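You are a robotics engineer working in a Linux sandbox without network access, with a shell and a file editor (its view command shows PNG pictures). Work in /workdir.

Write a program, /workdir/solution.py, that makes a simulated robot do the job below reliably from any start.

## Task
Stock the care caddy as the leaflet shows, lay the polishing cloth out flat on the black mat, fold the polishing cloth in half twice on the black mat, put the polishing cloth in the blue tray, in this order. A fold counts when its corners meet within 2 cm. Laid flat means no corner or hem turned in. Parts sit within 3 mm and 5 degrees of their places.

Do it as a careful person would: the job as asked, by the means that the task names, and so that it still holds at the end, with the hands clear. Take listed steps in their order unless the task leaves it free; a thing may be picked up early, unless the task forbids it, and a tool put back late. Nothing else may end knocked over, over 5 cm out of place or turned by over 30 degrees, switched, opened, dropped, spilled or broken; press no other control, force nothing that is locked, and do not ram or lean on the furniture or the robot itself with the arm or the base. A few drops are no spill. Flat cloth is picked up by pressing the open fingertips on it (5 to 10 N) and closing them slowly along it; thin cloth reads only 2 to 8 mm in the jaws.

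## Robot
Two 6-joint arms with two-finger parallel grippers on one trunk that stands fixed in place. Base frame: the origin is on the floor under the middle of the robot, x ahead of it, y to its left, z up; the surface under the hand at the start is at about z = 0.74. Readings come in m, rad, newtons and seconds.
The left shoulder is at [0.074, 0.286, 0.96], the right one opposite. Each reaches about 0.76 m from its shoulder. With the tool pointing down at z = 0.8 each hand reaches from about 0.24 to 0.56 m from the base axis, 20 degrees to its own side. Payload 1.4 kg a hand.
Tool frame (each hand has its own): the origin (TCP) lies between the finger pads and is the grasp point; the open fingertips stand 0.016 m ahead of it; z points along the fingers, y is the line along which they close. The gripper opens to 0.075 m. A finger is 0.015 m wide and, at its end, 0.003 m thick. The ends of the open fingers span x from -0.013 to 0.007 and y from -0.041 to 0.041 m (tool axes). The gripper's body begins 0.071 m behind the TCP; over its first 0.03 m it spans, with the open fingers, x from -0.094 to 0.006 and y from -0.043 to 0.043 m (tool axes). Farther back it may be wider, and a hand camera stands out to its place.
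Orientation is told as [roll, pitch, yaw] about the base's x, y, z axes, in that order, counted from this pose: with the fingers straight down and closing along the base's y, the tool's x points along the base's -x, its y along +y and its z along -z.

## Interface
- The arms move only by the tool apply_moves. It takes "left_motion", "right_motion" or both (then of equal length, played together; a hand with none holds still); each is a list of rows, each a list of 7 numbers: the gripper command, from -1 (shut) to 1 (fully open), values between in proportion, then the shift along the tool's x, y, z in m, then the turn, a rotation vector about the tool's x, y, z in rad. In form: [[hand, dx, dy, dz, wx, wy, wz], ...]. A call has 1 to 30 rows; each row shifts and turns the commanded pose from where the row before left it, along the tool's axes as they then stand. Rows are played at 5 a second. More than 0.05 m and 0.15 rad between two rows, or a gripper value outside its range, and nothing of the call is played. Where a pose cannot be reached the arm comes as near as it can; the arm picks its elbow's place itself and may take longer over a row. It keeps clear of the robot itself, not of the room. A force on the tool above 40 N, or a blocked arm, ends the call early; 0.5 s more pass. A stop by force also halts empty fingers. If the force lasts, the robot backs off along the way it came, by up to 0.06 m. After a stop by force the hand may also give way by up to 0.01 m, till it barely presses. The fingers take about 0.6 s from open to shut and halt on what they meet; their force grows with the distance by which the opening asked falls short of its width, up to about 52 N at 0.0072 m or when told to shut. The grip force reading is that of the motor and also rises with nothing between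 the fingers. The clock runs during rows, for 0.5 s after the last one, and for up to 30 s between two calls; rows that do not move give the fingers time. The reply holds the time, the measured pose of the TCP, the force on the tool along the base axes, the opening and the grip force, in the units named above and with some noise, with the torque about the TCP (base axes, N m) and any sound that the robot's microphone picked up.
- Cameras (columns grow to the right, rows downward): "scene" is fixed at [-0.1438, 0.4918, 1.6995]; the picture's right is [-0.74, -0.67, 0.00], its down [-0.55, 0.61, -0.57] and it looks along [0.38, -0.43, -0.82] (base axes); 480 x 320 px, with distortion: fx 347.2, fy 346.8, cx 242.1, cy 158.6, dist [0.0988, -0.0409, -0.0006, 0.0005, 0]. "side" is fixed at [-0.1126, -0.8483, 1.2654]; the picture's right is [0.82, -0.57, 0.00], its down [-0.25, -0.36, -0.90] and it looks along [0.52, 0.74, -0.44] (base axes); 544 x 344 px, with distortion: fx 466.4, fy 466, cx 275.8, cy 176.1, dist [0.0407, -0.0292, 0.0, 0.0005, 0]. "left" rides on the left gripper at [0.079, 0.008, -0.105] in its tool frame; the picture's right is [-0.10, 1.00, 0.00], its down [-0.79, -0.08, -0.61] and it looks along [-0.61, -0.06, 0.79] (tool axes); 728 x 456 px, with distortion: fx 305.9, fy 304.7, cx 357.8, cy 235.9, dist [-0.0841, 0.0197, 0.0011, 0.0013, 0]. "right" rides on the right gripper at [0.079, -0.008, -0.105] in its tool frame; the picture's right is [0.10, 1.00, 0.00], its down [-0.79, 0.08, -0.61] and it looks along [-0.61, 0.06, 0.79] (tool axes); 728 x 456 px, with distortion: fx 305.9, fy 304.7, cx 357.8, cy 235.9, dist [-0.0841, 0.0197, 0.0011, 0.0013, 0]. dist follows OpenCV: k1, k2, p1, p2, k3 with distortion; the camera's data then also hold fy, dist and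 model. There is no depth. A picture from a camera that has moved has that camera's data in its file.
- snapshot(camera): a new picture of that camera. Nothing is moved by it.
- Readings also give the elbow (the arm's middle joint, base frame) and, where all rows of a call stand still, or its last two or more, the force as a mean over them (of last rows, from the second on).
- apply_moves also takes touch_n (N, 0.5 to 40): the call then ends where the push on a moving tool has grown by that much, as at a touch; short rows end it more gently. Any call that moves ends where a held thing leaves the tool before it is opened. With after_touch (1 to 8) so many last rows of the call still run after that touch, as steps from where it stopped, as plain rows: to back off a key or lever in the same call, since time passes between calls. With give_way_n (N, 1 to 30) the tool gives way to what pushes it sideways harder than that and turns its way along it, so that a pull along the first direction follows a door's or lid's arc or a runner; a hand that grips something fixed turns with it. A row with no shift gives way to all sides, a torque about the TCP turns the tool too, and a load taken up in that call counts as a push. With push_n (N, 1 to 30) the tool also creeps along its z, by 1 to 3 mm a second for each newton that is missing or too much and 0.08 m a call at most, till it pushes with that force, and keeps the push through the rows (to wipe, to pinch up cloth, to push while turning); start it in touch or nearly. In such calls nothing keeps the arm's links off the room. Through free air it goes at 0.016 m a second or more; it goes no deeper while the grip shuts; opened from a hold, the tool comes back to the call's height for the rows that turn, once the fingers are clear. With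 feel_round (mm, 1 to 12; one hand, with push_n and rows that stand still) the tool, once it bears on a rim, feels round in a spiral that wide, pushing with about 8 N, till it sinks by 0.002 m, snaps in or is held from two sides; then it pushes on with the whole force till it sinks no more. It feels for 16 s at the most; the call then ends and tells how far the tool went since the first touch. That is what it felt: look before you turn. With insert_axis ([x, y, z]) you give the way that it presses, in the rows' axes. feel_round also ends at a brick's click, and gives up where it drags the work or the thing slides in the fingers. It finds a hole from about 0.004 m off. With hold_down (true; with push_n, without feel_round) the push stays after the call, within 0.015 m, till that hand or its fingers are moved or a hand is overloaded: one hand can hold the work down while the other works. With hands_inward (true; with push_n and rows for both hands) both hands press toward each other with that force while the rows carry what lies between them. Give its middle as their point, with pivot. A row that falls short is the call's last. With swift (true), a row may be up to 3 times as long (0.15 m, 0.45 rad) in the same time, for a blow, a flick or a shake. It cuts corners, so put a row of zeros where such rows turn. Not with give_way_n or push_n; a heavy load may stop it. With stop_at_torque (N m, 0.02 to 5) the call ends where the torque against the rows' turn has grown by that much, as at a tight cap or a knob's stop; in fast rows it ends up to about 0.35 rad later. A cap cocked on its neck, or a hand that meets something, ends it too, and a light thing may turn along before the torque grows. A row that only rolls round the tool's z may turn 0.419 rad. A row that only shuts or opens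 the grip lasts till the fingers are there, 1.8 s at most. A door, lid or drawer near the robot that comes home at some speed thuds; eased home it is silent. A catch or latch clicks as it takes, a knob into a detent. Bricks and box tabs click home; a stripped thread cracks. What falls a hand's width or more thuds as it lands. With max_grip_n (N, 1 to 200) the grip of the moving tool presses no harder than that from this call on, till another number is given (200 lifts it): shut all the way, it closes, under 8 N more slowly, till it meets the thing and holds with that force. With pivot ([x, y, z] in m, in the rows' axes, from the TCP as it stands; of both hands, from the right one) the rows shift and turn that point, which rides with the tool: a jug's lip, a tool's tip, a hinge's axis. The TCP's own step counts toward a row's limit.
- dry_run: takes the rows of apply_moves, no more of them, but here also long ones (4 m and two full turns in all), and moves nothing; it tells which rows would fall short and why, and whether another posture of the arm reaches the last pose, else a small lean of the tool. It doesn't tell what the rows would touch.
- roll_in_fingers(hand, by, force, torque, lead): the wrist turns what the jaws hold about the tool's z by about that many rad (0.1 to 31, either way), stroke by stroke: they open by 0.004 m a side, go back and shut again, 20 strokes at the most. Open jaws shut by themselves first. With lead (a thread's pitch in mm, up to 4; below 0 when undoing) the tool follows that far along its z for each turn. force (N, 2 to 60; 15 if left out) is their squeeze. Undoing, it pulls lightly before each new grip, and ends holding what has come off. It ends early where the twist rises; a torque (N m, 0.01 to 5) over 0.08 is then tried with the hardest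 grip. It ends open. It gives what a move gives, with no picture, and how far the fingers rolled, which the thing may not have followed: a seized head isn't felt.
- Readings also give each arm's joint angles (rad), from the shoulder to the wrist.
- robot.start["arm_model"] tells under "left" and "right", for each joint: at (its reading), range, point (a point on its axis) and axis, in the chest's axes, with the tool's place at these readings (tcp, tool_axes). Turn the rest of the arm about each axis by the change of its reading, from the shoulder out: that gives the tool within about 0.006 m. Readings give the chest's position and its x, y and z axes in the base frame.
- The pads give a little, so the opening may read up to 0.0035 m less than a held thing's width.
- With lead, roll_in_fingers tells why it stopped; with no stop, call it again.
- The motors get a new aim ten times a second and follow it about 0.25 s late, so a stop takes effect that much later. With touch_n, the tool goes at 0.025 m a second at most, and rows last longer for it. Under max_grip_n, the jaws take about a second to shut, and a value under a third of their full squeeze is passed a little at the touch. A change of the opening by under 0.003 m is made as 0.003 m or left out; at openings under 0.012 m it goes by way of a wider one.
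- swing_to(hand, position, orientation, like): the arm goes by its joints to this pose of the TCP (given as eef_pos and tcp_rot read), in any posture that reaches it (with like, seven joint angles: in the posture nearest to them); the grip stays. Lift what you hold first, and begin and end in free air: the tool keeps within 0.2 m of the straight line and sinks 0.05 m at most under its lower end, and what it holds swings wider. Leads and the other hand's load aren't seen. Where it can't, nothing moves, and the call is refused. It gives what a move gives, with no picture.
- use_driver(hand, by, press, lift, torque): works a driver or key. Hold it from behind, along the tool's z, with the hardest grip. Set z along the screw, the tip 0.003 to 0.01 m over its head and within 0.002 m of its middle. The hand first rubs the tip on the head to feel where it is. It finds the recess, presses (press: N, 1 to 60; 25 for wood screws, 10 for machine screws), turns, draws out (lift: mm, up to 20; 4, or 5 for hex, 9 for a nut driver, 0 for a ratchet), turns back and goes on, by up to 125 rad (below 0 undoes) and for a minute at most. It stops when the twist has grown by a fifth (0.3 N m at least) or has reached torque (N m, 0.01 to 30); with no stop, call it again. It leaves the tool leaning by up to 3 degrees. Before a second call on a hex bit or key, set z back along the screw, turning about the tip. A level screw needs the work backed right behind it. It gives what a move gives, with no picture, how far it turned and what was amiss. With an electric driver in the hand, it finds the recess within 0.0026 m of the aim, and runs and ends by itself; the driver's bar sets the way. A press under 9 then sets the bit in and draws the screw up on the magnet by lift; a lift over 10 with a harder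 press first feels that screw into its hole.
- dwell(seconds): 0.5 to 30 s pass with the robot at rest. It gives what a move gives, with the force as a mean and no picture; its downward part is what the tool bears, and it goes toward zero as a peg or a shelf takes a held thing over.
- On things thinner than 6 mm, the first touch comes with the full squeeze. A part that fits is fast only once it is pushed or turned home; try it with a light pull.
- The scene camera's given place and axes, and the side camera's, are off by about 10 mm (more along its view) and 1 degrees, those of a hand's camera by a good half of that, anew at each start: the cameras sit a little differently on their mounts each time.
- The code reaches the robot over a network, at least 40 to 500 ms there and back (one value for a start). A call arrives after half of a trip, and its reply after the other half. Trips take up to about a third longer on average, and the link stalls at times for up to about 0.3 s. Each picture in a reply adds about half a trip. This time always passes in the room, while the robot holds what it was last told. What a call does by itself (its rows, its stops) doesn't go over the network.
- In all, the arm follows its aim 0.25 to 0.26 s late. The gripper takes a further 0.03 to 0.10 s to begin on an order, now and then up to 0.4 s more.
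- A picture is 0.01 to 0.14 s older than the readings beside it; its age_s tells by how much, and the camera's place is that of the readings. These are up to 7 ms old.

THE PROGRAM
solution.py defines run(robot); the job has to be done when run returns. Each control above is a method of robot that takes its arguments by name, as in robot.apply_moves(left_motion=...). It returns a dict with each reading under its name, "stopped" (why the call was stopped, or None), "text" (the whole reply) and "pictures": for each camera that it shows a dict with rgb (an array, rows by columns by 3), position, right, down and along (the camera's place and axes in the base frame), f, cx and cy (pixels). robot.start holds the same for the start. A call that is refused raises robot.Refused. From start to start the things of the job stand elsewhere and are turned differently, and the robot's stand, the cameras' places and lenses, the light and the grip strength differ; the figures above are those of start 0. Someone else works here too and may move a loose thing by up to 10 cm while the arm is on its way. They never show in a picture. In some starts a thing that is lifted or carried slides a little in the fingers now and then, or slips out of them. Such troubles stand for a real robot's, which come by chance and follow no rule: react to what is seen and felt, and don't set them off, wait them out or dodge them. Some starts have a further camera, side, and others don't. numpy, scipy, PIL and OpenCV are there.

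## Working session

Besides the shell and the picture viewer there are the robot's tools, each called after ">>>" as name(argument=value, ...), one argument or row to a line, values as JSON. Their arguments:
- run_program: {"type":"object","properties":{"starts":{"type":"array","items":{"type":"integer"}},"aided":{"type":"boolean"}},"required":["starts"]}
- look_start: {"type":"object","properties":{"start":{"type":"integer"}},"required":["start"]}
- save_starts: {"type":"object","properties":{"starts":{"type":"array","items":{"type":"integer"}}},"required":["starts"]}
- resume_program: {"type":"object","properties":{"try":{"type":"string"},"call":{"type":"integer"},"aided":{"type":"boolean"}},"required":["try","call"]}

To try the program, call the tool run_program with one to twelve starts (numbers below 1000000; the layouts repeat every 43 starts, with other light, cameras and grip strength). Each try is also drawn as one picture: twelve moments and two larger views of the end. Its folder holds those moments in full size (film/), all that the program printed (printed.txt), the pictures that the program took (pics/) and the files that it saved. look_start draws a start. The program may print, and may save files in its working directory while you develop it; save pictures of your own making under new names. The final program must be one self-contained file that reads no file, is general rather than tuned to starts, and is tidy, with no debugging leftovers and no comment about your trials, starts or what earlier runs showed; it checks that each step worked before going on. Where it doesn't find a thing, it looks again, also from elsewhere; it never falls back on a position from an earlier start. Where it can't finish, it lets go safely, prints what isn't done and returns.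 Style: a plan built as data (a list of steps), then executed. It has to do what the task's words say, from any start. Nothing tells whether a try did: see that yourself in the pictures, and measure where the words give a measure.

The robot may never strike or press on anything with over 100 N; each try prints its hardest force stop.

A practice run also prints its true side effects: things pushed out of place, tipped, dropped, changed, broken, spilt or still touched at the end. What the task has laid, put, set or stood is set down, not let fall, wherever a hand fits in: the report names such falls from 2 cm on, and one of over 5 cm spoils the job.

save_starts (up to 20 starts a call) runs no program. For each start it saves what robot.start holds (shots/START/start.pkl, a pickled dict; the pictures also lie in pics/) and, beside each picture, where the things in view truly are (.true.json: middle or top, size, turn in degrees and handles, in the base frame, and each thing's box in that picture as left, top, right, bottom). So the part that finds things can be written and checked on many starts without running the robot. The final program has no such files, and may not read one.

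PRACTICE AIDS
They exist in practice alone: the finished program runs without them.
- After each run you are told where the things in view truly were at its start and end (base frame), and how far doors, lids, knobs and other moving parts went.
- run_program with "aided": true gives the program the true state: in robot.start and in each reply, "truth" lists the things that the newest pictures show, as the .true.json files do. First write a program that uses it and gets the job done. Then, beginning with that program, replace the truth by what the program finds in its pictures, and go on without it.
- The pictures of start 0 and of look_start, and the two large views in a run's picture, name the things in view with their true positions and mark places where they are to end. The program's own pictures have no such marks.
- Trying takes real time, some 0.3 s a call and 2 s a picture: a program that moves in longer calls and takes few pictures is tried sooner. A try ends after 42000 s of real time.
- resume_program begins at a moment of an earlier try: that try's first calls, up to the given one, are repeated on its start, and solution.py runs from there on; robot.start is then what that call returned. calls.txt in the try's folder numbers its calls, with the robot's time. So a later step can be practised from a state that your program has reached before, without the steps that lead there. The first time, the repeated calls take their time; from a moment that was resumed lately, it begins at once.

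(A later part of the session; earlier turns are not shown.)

```bash
cd /workdir; cat > dev/summ2.py <<'E'
import json,glob,pickle,os
import numpy as np
for s in sorted(int(x) for x in os.listdir('shots')):
    st=pickle.load(open(f'shots/{s}/start.pkl','rb'))
    th={}
    for f in glob.glob(f'shots/{s}/pics/*.true.json'):
        for t in json.load(open(f))['things']: th[t['name']]=t
    g=lambda n:(np.round(th[n].get('centre',th[n].get('top'))[:2],2).tolist() if n in th else None)
    y=lambda n:(th[n].get('yaw') if n in th else None)
    print(s, 'side' in st['pictures'], 'mat',g('black mat'),y('black mat'),'cad',g('care caddy'),y('care caddy'),'cloth',g('polishing cloth'),'tray',g('blue tray'),'leaf',g('leaflet'),y('leaflet'), len(th))
E
python3 dev/summ2.py
python3 - <<'E'
import cv2,numpy as np
ims=[cv2.imread(f'/workdir/shots/{s}/pics/000_side.png') for s in range(0,9)]
print([i.shape for i in ims])
ims=[cv2.resize(i,(640,404)) for i in ims]
cv2.imwrite('/workdir/view/a.png',np.vstack([np.hstack(ims[i*3:i*3+3]) for i in range(3)]))
ims=[cv2.imread(f'/workdir/shots/{s}/pics/000_scene.png') for s in range(0,12)]
print([i.shape for i in ims])
ims=[cv2.resize(i,(480,320)) for i in ims]
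cv2.imwrite('/workdir/view/b.png',np.vstack([np.hstack(ims[i*4:i*4+4]) for i in range(3)]))
E
```

```text
0 True mat [0.35, 0.03] -90.0 cad [0.42, -0.3] -90.0 cloth [0.53, 0.37] tray [0.28, 0.39] leaf [0.67, -0.21] -90.0 12
1 True mat [0.45, -0.02] -90.0 cad [0.52, -0.34] -90.0 cloth [0.66, 0.31] tray [0.41, 0.33] leaf None None 15
2 True mat [0.35, 0.13] -90.0 cad [0.42, -0.2] -90.0 cloth [0.55, 0.51] tray [0.28, 0.48] leaf [0.66, -0.12] -91.0 11
3 True mat [0.45, 0.03] -90.0 cad [0.52, -0.3] -90.0 cloth [0.62, 0.36] tray [0.39, 0.39] leaf None None 11
4 True mat [0.35, 0.03] -90.0 cad [0.42, -0.3] -90.0 cloth [0.54, 0.35] tray [0.28, 0.38] leaf [0.71, -0.14] -89.0 11
5 True mat [0.35, -0.07] -90.0 cad [0.42, -0.4] -90.0 cloth [0.47, 0.3] tray [0.28, 0.28] leaf [0.68, -0.19] -100.0 11
6 True mat [0.4, -0.07] -90.0 cad [0.47, -0.4] -90.0 cloth [0.58, 0.29] tray [0.35, 0.3] leaf None None 14
7 True mat [0.35, 0.03] -90.0 cad [0.42, -0.3] -90.0 cloth [0.54, 0.43] tray [0.27, 0.35] leaf [0.72, -0.19] -90.0 12
8 True mat [0.45, -0.07] -90.0 cad [0.52, -0.4] -90.0 cloth [0.61, 0.24] tray [0.41, 0.25] leaf None None 10
9 True mat [0.4, -0.12] -90.0 cad [0.47, -0.44] -90.0 cloth [0.55, 0.21] tray [0.33, 0.22] leaf None None 10
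10 True mat [0.45, -0.12] -90.0 cad [0.52, -0.44] -90.0 cloth [0.61, 0.24] tray [0.4, 0.21] leaf None None 12
11 True mat [0.4, 0.08] -90.0 cad [0.47, -0.24] -90.0 cloth [0.55, 0.42] tray [0.36, 0.42] leaf None None 15
12 True mat [0.4, 0.08] -90.0 cad [0.47, -0.24] -90.0 cloth [0.57, 0.46] tray [0.36, 0.42] leaf None None 10
13 True mat [0.5, -0.02] -90.0 cad [0.57, -0.34] -90.0 cloth [0.66, 0.36] tray [0.44, 0.3] leaf None None 13
14 True mat [0.4, 0.08] -90.0 cad [0.47, -0.24] -90.0 cloth [0.6, 0.44] tray [0.36, 0.42] leaf [0.7, -0.16] -92.0 11
15 True mat [0.45, 0.03] -90.0 cad [0.52, -0.3] -90.0 cloth [0.61, 0.42] tray [0.4, 0.38] leaf None None 10
16 True mat [0.4, -0.02] -90.0 cad [0.47, -0.34] -90.0 cloth [0.55, 0.36] tray [0.34, 0.32] leaf [0.7, -0.26] -92.0 11
17 True mat [0.35, -0.07] -90.0 cad [0.42, -0.4] -90.0 cloth [0.52, 0.27] tray [0.29, 0.29] leaf [0.68, -0.17] -103.0 14
18 True mat [0.4, -0.02] -90.0 cad [0.47, -0.34] -90.0 cloth [0.55, 0.35] tray [0.35, 0.3] leaf None None 15
19 True mat [0.5, -0.02] -90.0 cad [0.57, -0.34] -90.0 cloth [0.64, 0.31] tray [0.44, 0.32] leaf None None 12
20 True mat [0.4, -0.07] -90.0 cad [0.47, -0.4] -90.0 cloth [0.55, 0.25] tray [0.32, 0.28] leaf [0.73, -0.21] -93.0 11
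21 True mat [0.4, -0.02] -90.0 cad [0.47, -0.34] -90.0 cloth [0.51, 0.35] tray [0.35, 0.33] leaf [0.75, -0.12] -79.0 11
22 True mat [0.35, 0.08] -90.0 cad [0.42, -0.24] -90.0 cloth [0.57, 0.4] tray [0.29, 0.4] leaf [0.69, -0.14] -95.0 11
23 True mat [0.35, -0.12] -90.0 cad [0.42, -0.44] -90.0 cloth [0.49, 0.25] tray [0.31, 0.22] leaf [0.66, -0.3] -93.0 13
24 True mat [0.4, -0.02] -90.0 cad [0.47, -0.34] -90.0 cloth [0.59, 0.34] tray [0.34, 0.32] leaf None None 10
25 True mat [0.45, -0.07] -90.0 cad [0.52, -0.4] -90.0 cloth [0.56, 0.32] tray [0.4, 0.29] leaf [0.76, -0.28] -101.0 11
26 True mat [0.45, 0.03] -90.0 cad [0.52, -0.3] -90.0 cloth [0.56, 0.4] tray [0.38, 0.39] leaf None None 10
27 True mat [0.45, 0.03] -90.0 cad [0.52, -0.3] -90.0 cloth [0.61, 0.39] tray [0.42, 0.36] leaf [0.78, -0.18] -102.0 11
28 True mat [0.35, 0.03] -90.0 cad [0.42, -0.3] -90.0 cloth [0.49, 0.34] tray [0.29, 0.39] leaf [0.71, -0.17] -85.0 12
29 True mat [0.4, 0.03] -90.0 cad [0.47, -0.3] -90.0 cloth [0.54, 0.35] tray [0.33, 0.37] leaf None None 10
30 True mat [0.35, 0.08] -90.0 cad [0.42, -0.24] -90.0 cloth [0.5, 0.38] tray [0.3, 0.41] leaf None None 10
31 True mat [0.5, 0.08] -90.0 cad [0.57, -0.24] -90.0 cloth [0.61, 0.41] tray [0.45, 0.4] leaf None None 15
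32 True mat [0.45, 0.03] -90.0 cad [0.52, -0.3] -90.0 cloth [0.62, 0.41] tray [0.39, 0.39] leaf [0.8, -0.12] -87.0 12
33 True mat [0.35, 0.03] -90.0 cad [0.42, -0.3] -90.0 cloth [0.54, 0.38] tray [0.32, 0.39] leaf [0.66, -0.14] -91.0 12
34 True mat [0.35, 0.03] -90.0 cad [0.42, -0.3] -90.0 cloth [0.48, 0.44] tray [0.28, 0.35] leaf [0.71, -0.18] -84.0 11
35 True mat [0.45, -0.07] -90.0 cad [0.52, -0.4] -90.0 cloth [0.59, 0.31] tray [0.39, 0.29] leaf None None 10
36 True mat [0.45, -0.02] -90.0 cad [0.52, -0.34] -90.0 cloth [0.59, 0.3] tray [0.41, 0.3] leaf None None 15
37 True mat [0.4, -0.07] -90.0 cad [0.47, -0.4] -90.0 cloth [0.53, 0.25] tray [0.35, 0.25] leaf [0.76, -0.28] -96.0 11
38 True mat [0.45, -0.07] -90.0 cad [0.52, -0.4] -90.0 cloth [0.57, 0.3] tray [0.39, 0.27] leaf None None 10
39 True mat [0.35, -0.12] -90.0 cad [0.42, -0.44] -90.0 cloth [0.48, 0.19] tray [0.29, 0.25] leaf None None 15
40 True mat [0.35, -0.02] -90.0 cad [0.42, -0.34] -90.0 cloth [0.53, 0.36] tray [0.28, 0.34] leaf [0.66, -0.18] -93.0 11
41 True mat [0.5, -0.02] -90.0 cad [0.57, -0.34] -90.0 cloth [0.67, 0.34] tray [0.44, 0.32] leaf None None 14
42 True mat [0.45, -0.02] -90.0 cad [0.52, -0.34] -90.0 cloth [0.62, 0.3] tray [0.4, 0.29] leaf None None 10
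43 True mat [0.35, 0.03] -90.0 cad [0.42, -0.3] -90.0 cloth [0.53, 0.37] tray [0.28, 0.39] leaf [0.67, -0.21] -90.0 11
44 True mat [0.45, -0.02] -90.0 cad [0.52, -0.34] -90.0 cloth [0.66, 0.31] tray [0.41, 0.33] leaf None None 15
45 True mat [0.35, 0.13] -90.0 cad [0.42, -0.2] -90.0 cloth [0.55, 0.51] tray [0.28, 0.48] leaf [0.66, -0.12] -91.0 11
46 True mat [0.45, 0.03] -90.0 cad [0.52, -0.3] -90.0 cloth [0.62, 0.36] tray [0.39, 0.39] leaf None None 10
47 True mat [0.35, 0.03] -90.0 cad [0.42, -0.3] -90.0 cloth [0.54, 0.35] tray [0.28, 0.38] leaf [0.71, -0.14] -89.0 11
48 True mat [0.35, -0.07] -90.0 cad [0.42, -0.4] -90.0 cloth [0.47, 0.3] tray [0.28, 0.28] leaf [0.68, -0.19] -100.0 11
49 True mat [0.4, -0.07] -90.0 cad [0.47, -0.4] -90.0 cloth [0.58, 0.29] tray [0.35, 0.3] leaf None None 10
50 True mat [0.35, 0.03] -90.0 cad [0.42, -0.3] -90.0 cloth [0.54, 0.43] tray [0.27, 0.35] leaf [0.72, -0.19] -90.0 12
51 True mat [0.45, -0.07] -90.0 cad [0.52, -0.4] -90.0 cloth [0.61, 0.24] tray [0.41, 0.25] leaf None None 13
52 True mat [0.4, -0.12] -90.0 cad [0.47, -0.44] -90.0 cloth [0.55, 0.21] tray [0.33, 0.22] leaf None None 10
53 True mat [0.45, -0.12] -90.0 cad [0.52, -0.44] -90.0 cloth [0.61, 0.24] tray [0.4, 0.21] leaf None None 10
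54 True mat [0.4, 0.08] -90.0 cad [0.47, -0.24] -90.0 cloth [0.55, 0.42] tray [0.36, 0.42] leaf None None 15
55 True mat [0.4, 0.08] -90.0 cad [0.47, -0.24] -90.0 cloth [0.57, 0.46] tray [0.36, 0.42] leaf None None 15
86 True mat [0.35, 0.03] -90.0 cad [0.42, -0.3] -90.0 cloth [0.53, 0.37] tray [0.28, 0.39] leaf [0.67, -0.21] -90.0 12
87 True mat [0.45, -0.02] -90.0 cad [0.52, -0.34] -90.0 cloth [0.66, 0.31] tray [0.41, 0.33] leaf [0.79, -0.2] -96.0 11
129 True mat [0.35, 0.03] -90.0 cad [0.42, -0.3] -90.0 cloth [0.53, 0.37] tray [0.28, 0.39] leaf [0.67, -0.21] -90.0 11
130 True mat [0.45, -0.02] -90.0 cad [0.52, -0.34] -90.0 cloth [0.66, 0.31] tray [0.41, 0.33] leaf None None 10
[(344, 544, 3), (344, 544, 3), (344, 544, 3), (344, 544, 3), (344, 544, 3), (344, 544, 3), (344, 544, 3), (344, 544, 3), (344, 544, 3)]
[(320, 480, 3), (320, 480, 3), (320, 480, 3), (320, 480, 3), (320, 480, 3), (320, 480, 3), (320, 480, 3), (320, 480, 3), (320, 480, 3), (320, 480, 3), (320, 480, 3), (320, 480, 3)]
```

View /workdir/view/a.png

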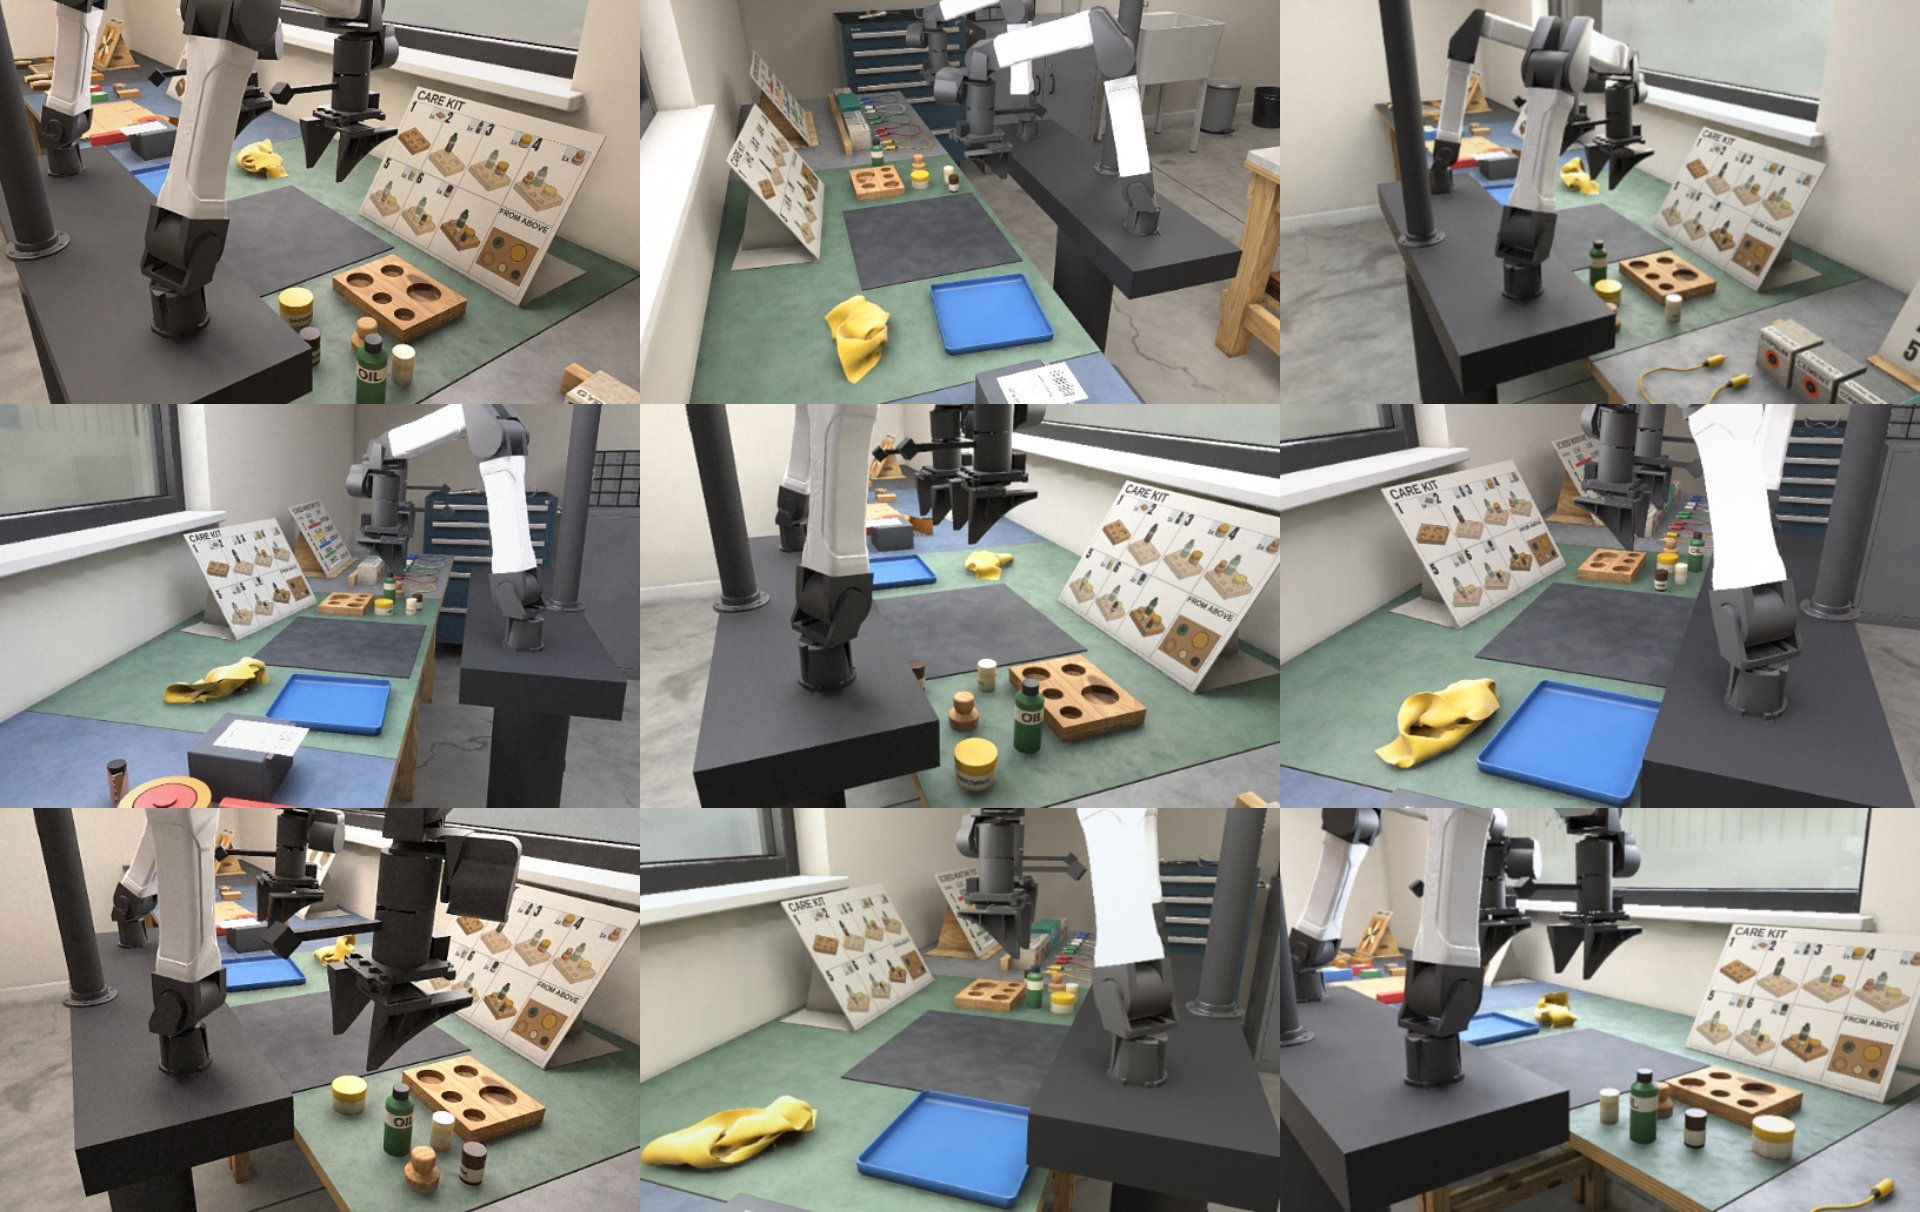

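View /workdir/view/b.png

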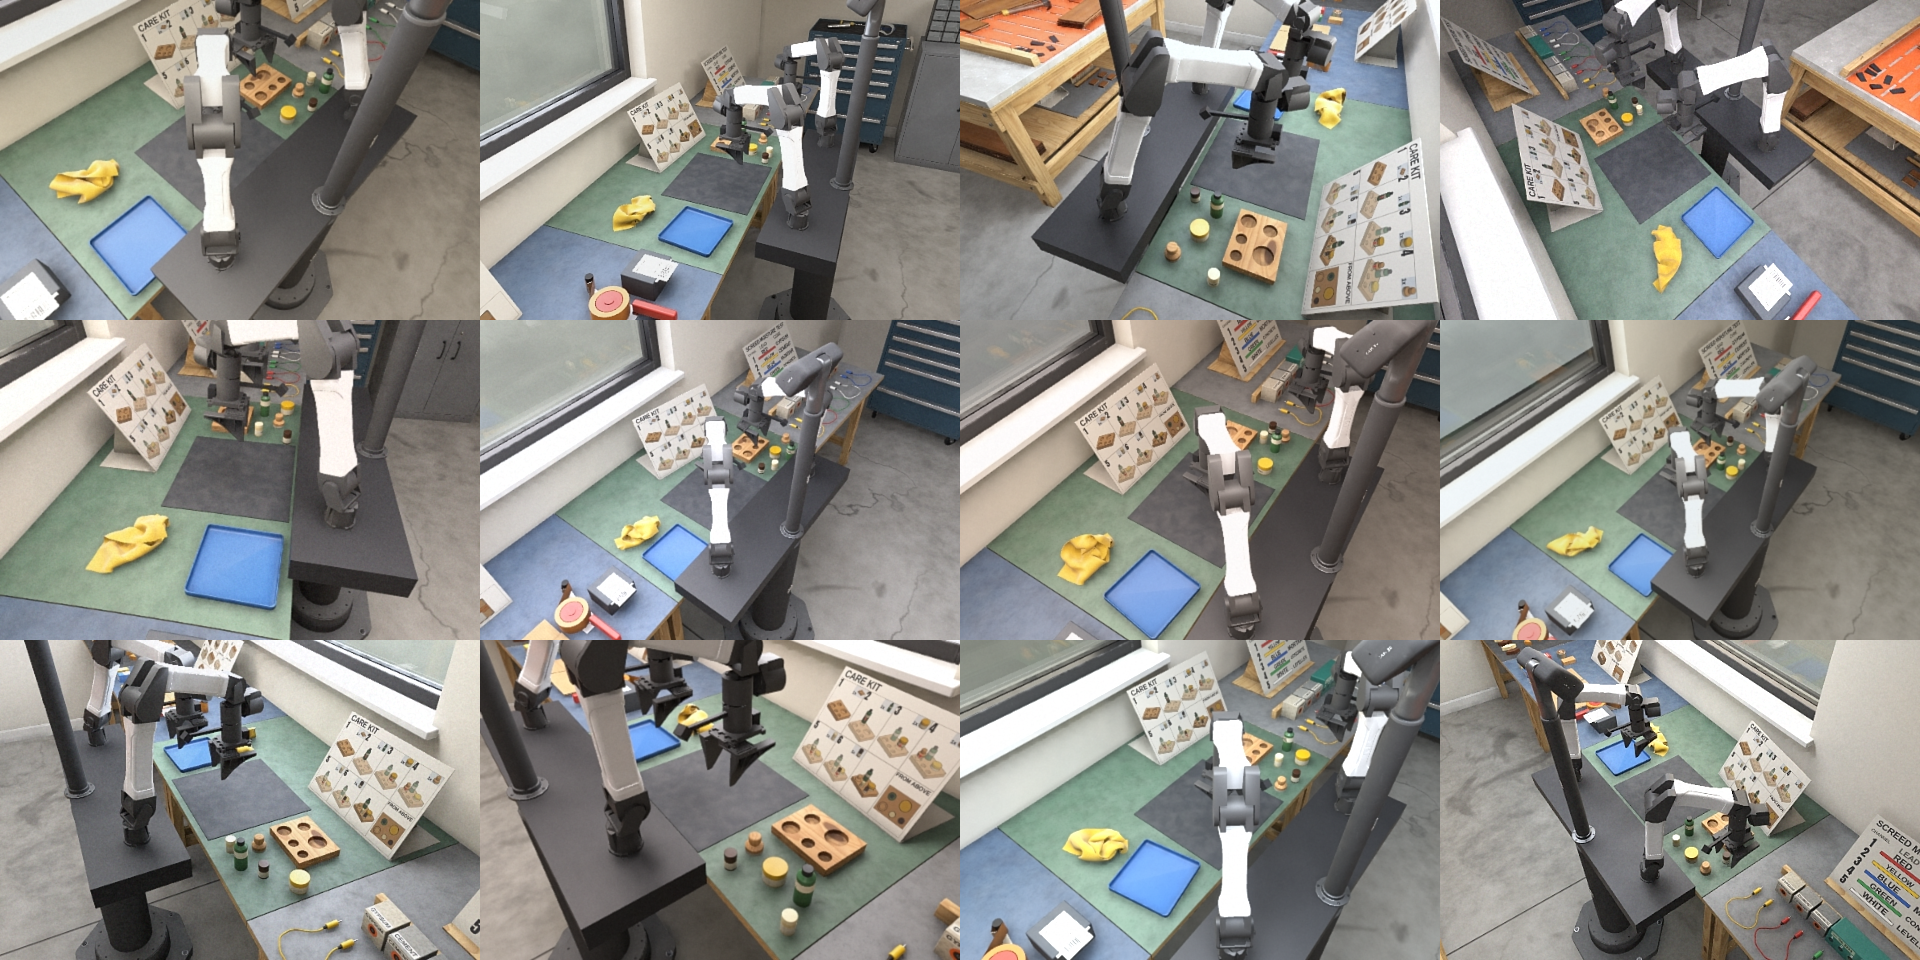

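```bash
cd /workdir; python3 - <<'E'
import cv2,numpy as np,json,os,glob
out=[]
for s in sorted(int(x) for x in os.listdir('shots')):
    for cam in ['side']:
        th={t['name']:t for t in json.load(open(f'shots/{s}/pics/000_{cam}.true.json'))['things']}
        if 'leaflet' in th:
            b=th['leaflet']['box']; im=cv2.imread(f'shots/{s}/pics/000_{cam}.png')
            c=im[max(b[1],0):b[3],max(b[0],0):b[2]]
            out.append((c.shape[0]*c.shape[1],s,c))
out.sort(key=lambda x:-x[0])
print([(o[0],o[1]) for o in out])
ims=[cv2.resize(o[2],(640,560),interpolation=cv2.INTER_CUBIC) for o in out[:6]]
cv2.imwrite('view/a.png',np.vstack([np.hstack(ims[i*3:i*3+3]) for i in range(2)]))
E
```

```text
[(40280, 0), (39964, 43), (39951, 28), (35904, 14), (34776, 4), (34427, 87), (34390, 16), (32037, 25), (31820, 23), (29260, 50), (28688, 48), (28676, 86), (24596, 17), (23068, 5), (21158, 2), (20148, 47), (19684, 27), (19205, 40), (19050, 32), (18630, 20), (18444, 22), (17907, 21), (16896, 7), (14478, 45), (12642, 34), (10206, 129), (9900, 33), (6794, 37)]
```

View /workdir/view/a.png

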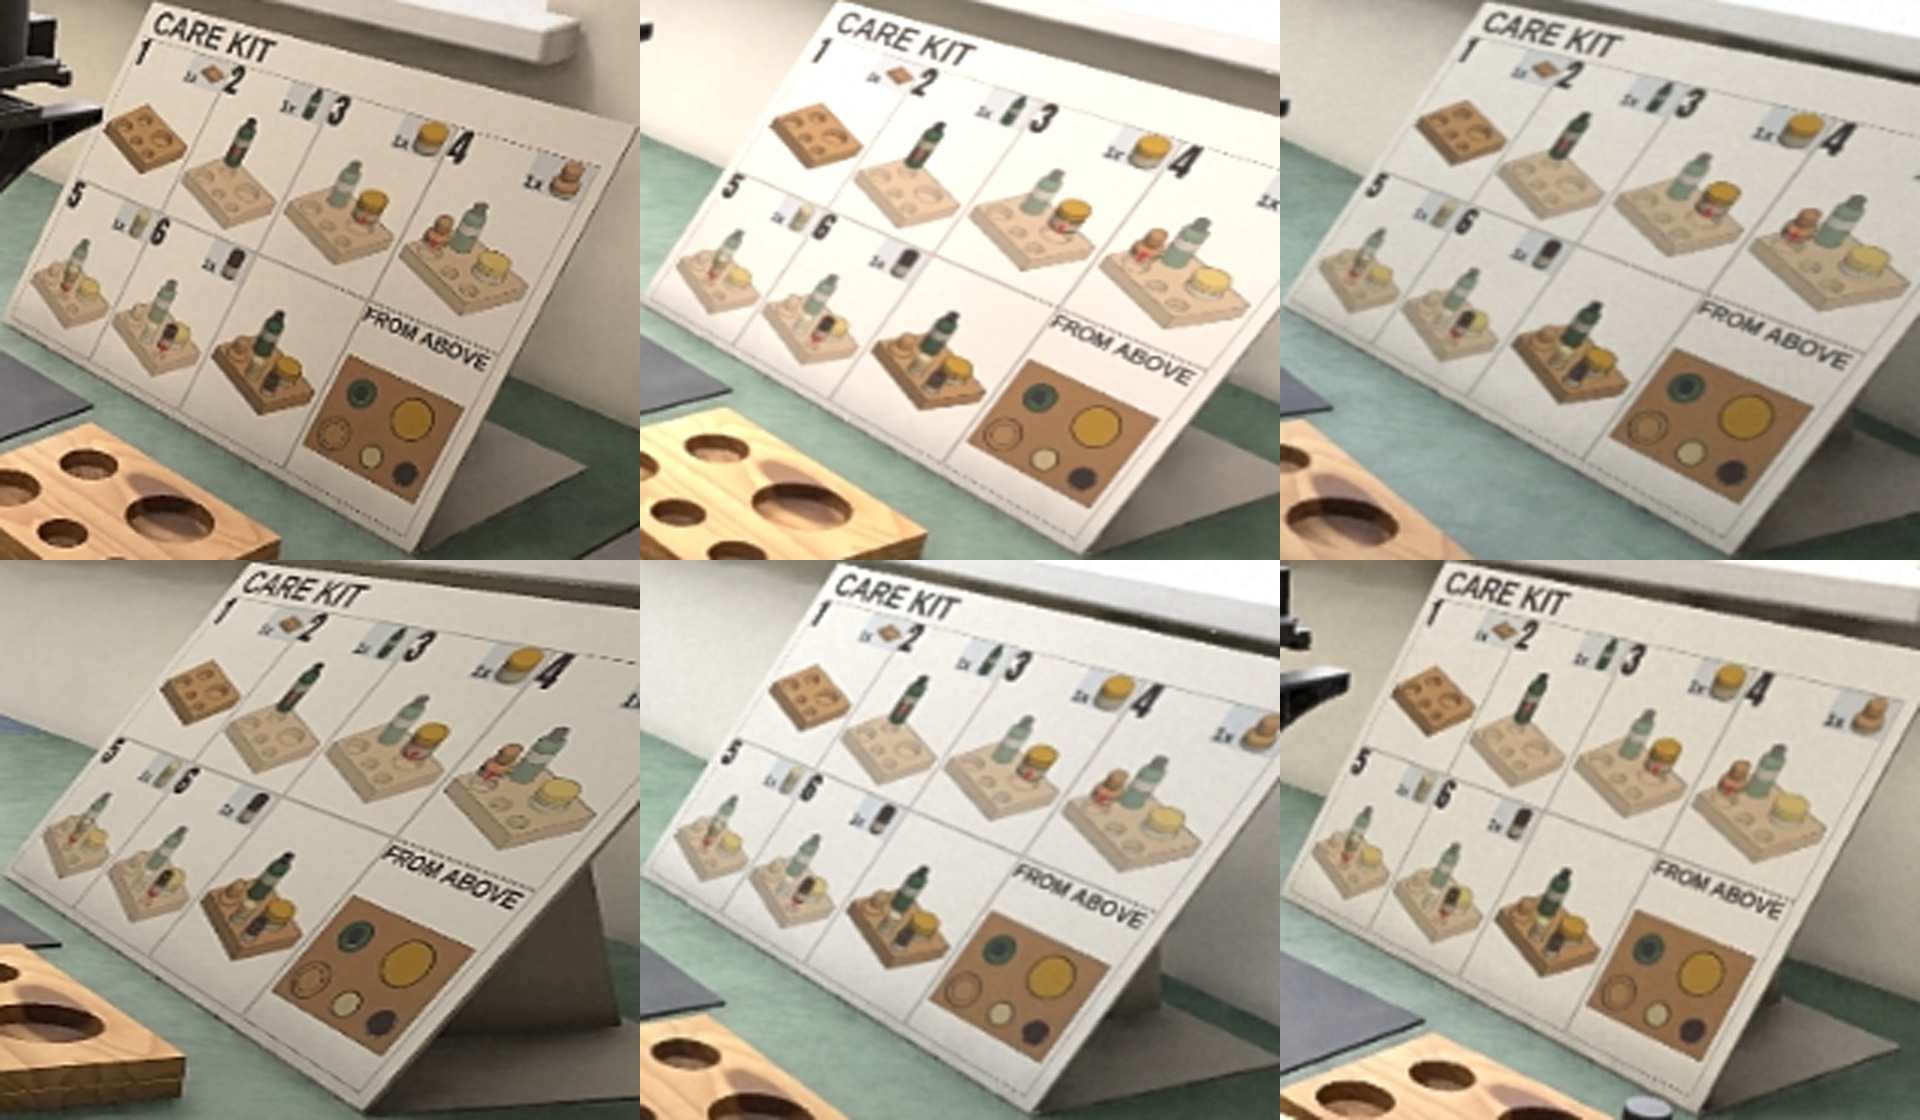

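```bash
cd /workdir; python3 - <<'E'
import cv2,numpy as np
ims=[cv2.imread(f'/workdir/shots/{s}/pics/000_right.png') for s in range(1,10)]
ims=[cv2.resize(i,(640,401)) for i in ims]
cv2.imwrite('/workdir/view/a.png',np.vstack([np.hstack(ims[i*3:i*3+3]) for i in range(3)]))
ims=[cv2.imread(f'/workdir/shots/{s}/pics/000_left.png') for s in range(1,10)]
ims=[cv2.resize(i,(640,401)) for i in ims]
cv2.imwrite('/workdir/view/b.png',np.vstack([np.hstack(ims[i*3:i*3+3]) for i in range(3)]))
import json,pickle
for s in range(0,12):
    st=pickle.load(open(f'shots/{s}/start.pkl','rb'))
    p=st['pictures']['right']; q=st['pictures']['left']
    print(s,p['f'],p['fy'],p['cx'],p['cy'],p['dist'],p['rgb'].shape, q['f'],q['cx'])
    th={}
    import glob
    for f in glob.glob(f'shots/{s}/pics/*.true.json'):
        for t in json.load(open(f))['things']: th[t['name']]=t
    print('   ',th['polishing cloth'])
E
```

```text
0 305.9 304.7 357.8 235.9 [-0.0841  0.0197  0.0011  0.0013  0.    ] (456, 728, 3) 305.9 357.8
    {'name': 'polishing cloth', 'centre': [0.533, 0.367, 0.763], 'corners': [[0.568, 0.28, 0.741], [0.594, 0.466, 0.774], [0.507, 0.444, 0.746], [0.49, 0.31, 0.763]], 'top_z': 0.802, 'own_corners': [[0.502, 0.348, 0.741], [0.568, 0.28, 0.741], [0.49, 0.31, 0.763], [0.569, 0.472, 0.741]], 'lies_open': 0.2, 'box': [506, 234, 614, 306]}
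1 305.9 304.7 357.8 235.9 [-0.0841  0.0197  0.0011  0.0013  0.    ] (456, 728, 3) 305.9 357.8
    {'name': 'polishing cloth', 'centre': [0.656, 0.312, 0.762], 'corners': [[0.644, 0.23, 0.758], [0.714, 0.25, 0.749], [0.686, 0.434, 0.741], [0.619, 0.368, 0.759]], 'top_z': 0.798, 'own_corners': [[0.618, 0.295, 0.741], [0.689, 0.221, 0.741], [0.615, 0.256, 0.757], [0.686, 0.434, 0.741]], 'lies_open': 0.21}
2 305.9 304.7 357.8 235.9 [-0.0841  0.0197  0.0011  0.0013  0.    ] (456, 728, 3) 305.9 357.8
    {'name': 'polishing cloth', 'centre': [0.549, 0.512, 0.766], 'corners': [[0.568, 0.4, 0.741], [0.601, 0.571, 0.741], [0.525, 0.591, 0.759], [0.52, 0.426, 0.746]], 'top_z': 0.823, 'own_corners': [[0.507, 0.484, 0.741], [0.568, 0.4, 0.741], [0.494, 0.47, 0.759], [0.601, 0.571, 0.741]], 'lies_open': 0.2, 'box': [502, 226, 659, 308]}
3 305.9 304.7 357.8 235.9 [-0.0841  0.0197  0.0011  0.0013  0.    ] (456, 728, 3) 305.9 357.8
    {'name': 'polishing cloth', 'centre': [0.616, 0.365, 0.762], 'corners': [[0.579, 0.265, 0.741], [0.708, 0.442, 0.741], [0.705, 0.458, 0.745], [0.55, 0.313, 0.741]], 'top_z': 0.795, 'own_corners': [[0.574, 0.357, 0.741], [0.579, 0.265, 0.741], [0.554, 0.365, 0.775], [0.708, 0.442, 0.741]], 'lies_open': 0.21, 'box': [499, 262, 578, 334]}
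4 305.9 304.7 357.8 235.9 [-0.0841  0.0197  0.0011  0.0013  0.    ] (456, 728, 3) 305.9 357.8
    {'name': 'polishing cloth', 'centre': [0.54, 0.347, 0.757], 'corners': [[0.536, 0.25, 0.741], [0.635, 0.452, 0.742], [0.579, 0.456, 0.746], [0.476, 0.334, 0.753]], 'top_z': 0.791, 'own_corners': [[0.495, 0.348, 0.741], [0.536, 0.25, 0.741], [0.476, 0.334, 0.753], [0.635, 0.452, 0.742]], 'lies_open': 0.24, 'box': [471, 210, 585, 283]}
5 305.9 304.7 357.8 235.9 [-0.0841  0.0197  0.0011  0.0013  0.    ] (456, 728, 3) 305.9 357.8
    {'name': 'polishing cloth', 'centre': [0.47, 0.301, 0.76], 'corners': [[0.487, 0.192, 0.741], [0.538, 0.385, 0.743], [0.469, 0.4, 0.746], [0.439, 0.221, 0.742]], 'top_z': 0.803, 'own_corners': [[0.431, 0.285, 0.741], [0.487, 0.192, 0.741], [0.421, 0.252, 0.747], [0.538, 0.385, 0.743]], 'lies_open': 0.22, 'box': [513, 184, 671, 264]}
6 305.9 304.7 357.8 235.9 [-0.0841  0.0197  0.0011  0.0013  0.    ] (456, 728, 3) 305.9 357.8
    {'name': 'polishing cloth', 'centre': [0.581, 0.294, 0.765], 'corners': [[0.604, 0.203, 0.741], [0.629, 0.4, 0.742], [0.546, 0.39, 0.749], [0.556, 0.227, 0.741]], 'top_z': 0.825, 'own_corners': [[0.548, 0.274, 0.741], [0.604, 0.203, 0.741], [0.543, 0.254, 0.771], [0.629, 0.4, 0.742]], 'lies_open': 0.22, 'box': [551, 247, 632, 314]}
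7 305.9 304.7 357.8 235.9 [-0.0841  0.0197  0.0011  0.0013  0.    ] (456, 728, 3) 305.9 357.8
    {'name': 'polishing cloth', 'centre': [0.54, 0.428, 0.76], 'corners': [[0.512, 0.325, 0.741], [0.638, 0.52, 0.746], [0.575, 0.515, 0.762], [0.478, 0.382, 0.77]], 'top_z': 0.789, 'own_corners': [[0.504, 0.431, 0.741], [0.512, 0.325, 0.741], [0.478, 0.382, 0.77], [0.638, 0.52, 0.746]], 'lies_open': 0.21, 'box': [535, 249, 646, 322]}
8 305.9 304.7 357.8 235.9 [-0.0841  0.0197  0.0011  0.0013  0.    ] (456, 728, 3) 305.9 357.8
    {'name': 'polishing cloth', 'centre': [0.61, 0.236, 0.764], 'corners': [[0.624, 0.152, 0.76], [0.698, 0.308, 0.741], [0.63, 0.314, 0.755], [0.541, 0.197, 0.779]], 'top_z': 0.817, 'own_corners': [[0.577, 0.231, 0.741], [0.613, 0.154, 0.741], [0.541, 0.197, 0.779], [0.698, 0.308, 0.741]], 'lies_open': 0.18, 'box': [455, 298, 472, 328]}
9 305.9 304.7 357.8 235.9 [-0.0841  0.0197  0.0011  0.0013  0.    ] (456, 728, 3) 305.9 357.8
    {'name': 'polishing cloth', 'centre': [0.548, 0.21, 0.762], 'corners': [[0.587, 0.127, 0.763], [0.605, 0.262, 0.741], [0.53, 0.289, 0.752], [0.501, 0.158, 0.741]], 'top_z': 0.808, 'own_corners': [[0.517, 0.223, 0.741], [0.555, 0.114, 0.741], [0.501, 0.158, 0.741], [0.605, 0.262, 0.741]], 'lies_open': 0.19, 'box': [501, 241, 599, 310]}
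10 305.9 304.7 357.8 235.9 [-0.0841  0.0197  0.0011  0.0013  0.    ] (456, 728, 3) 305.9 357.8
    {'name': 'polishing cloth', 'centre': [0.607, 0.242, 0.761], 'corners': [[0.574, 0.16, 0.741], [0.7, 0.226, 0.761], [0.707, 0.316, 0.741], [0.55, 0.263, 0.762]], 'top_z': 0.796, 'own_corners': [[0.564, 0.253, 0.741], [0.574, 0.16, 0.741], [0.548, 0.187, 0.785], [0.707, 0.316, 0.741]], 'lies_open': 0.24, 'box': [514, 275, 550, 307]}
11 305.9 304.7 357.8 235.9 [-0.0841  0.0197  0.0011  0.0013  0.    ] (456, 728, 3) 305.9 357.8
    {'name': 'polishing cloth', 'centre': [0.552, 0.415, 0.759], 'corners': [[0.556, 0.317, 0.754], [0.637, 0.516, 0.742], [0.6, 0.55, 0.756], [0.52, 0.305, 0.741]], 'top_z': 0.789, 'own_corners': [[0.512, 0.406, 0.741], [0.52, 0.305, 0.741], [0.493, 0.383, 0.762], [0.637, 0.516, 0.742]], 'lies_open': 0.24, 'box': [494, 236, 600, 295]}
```

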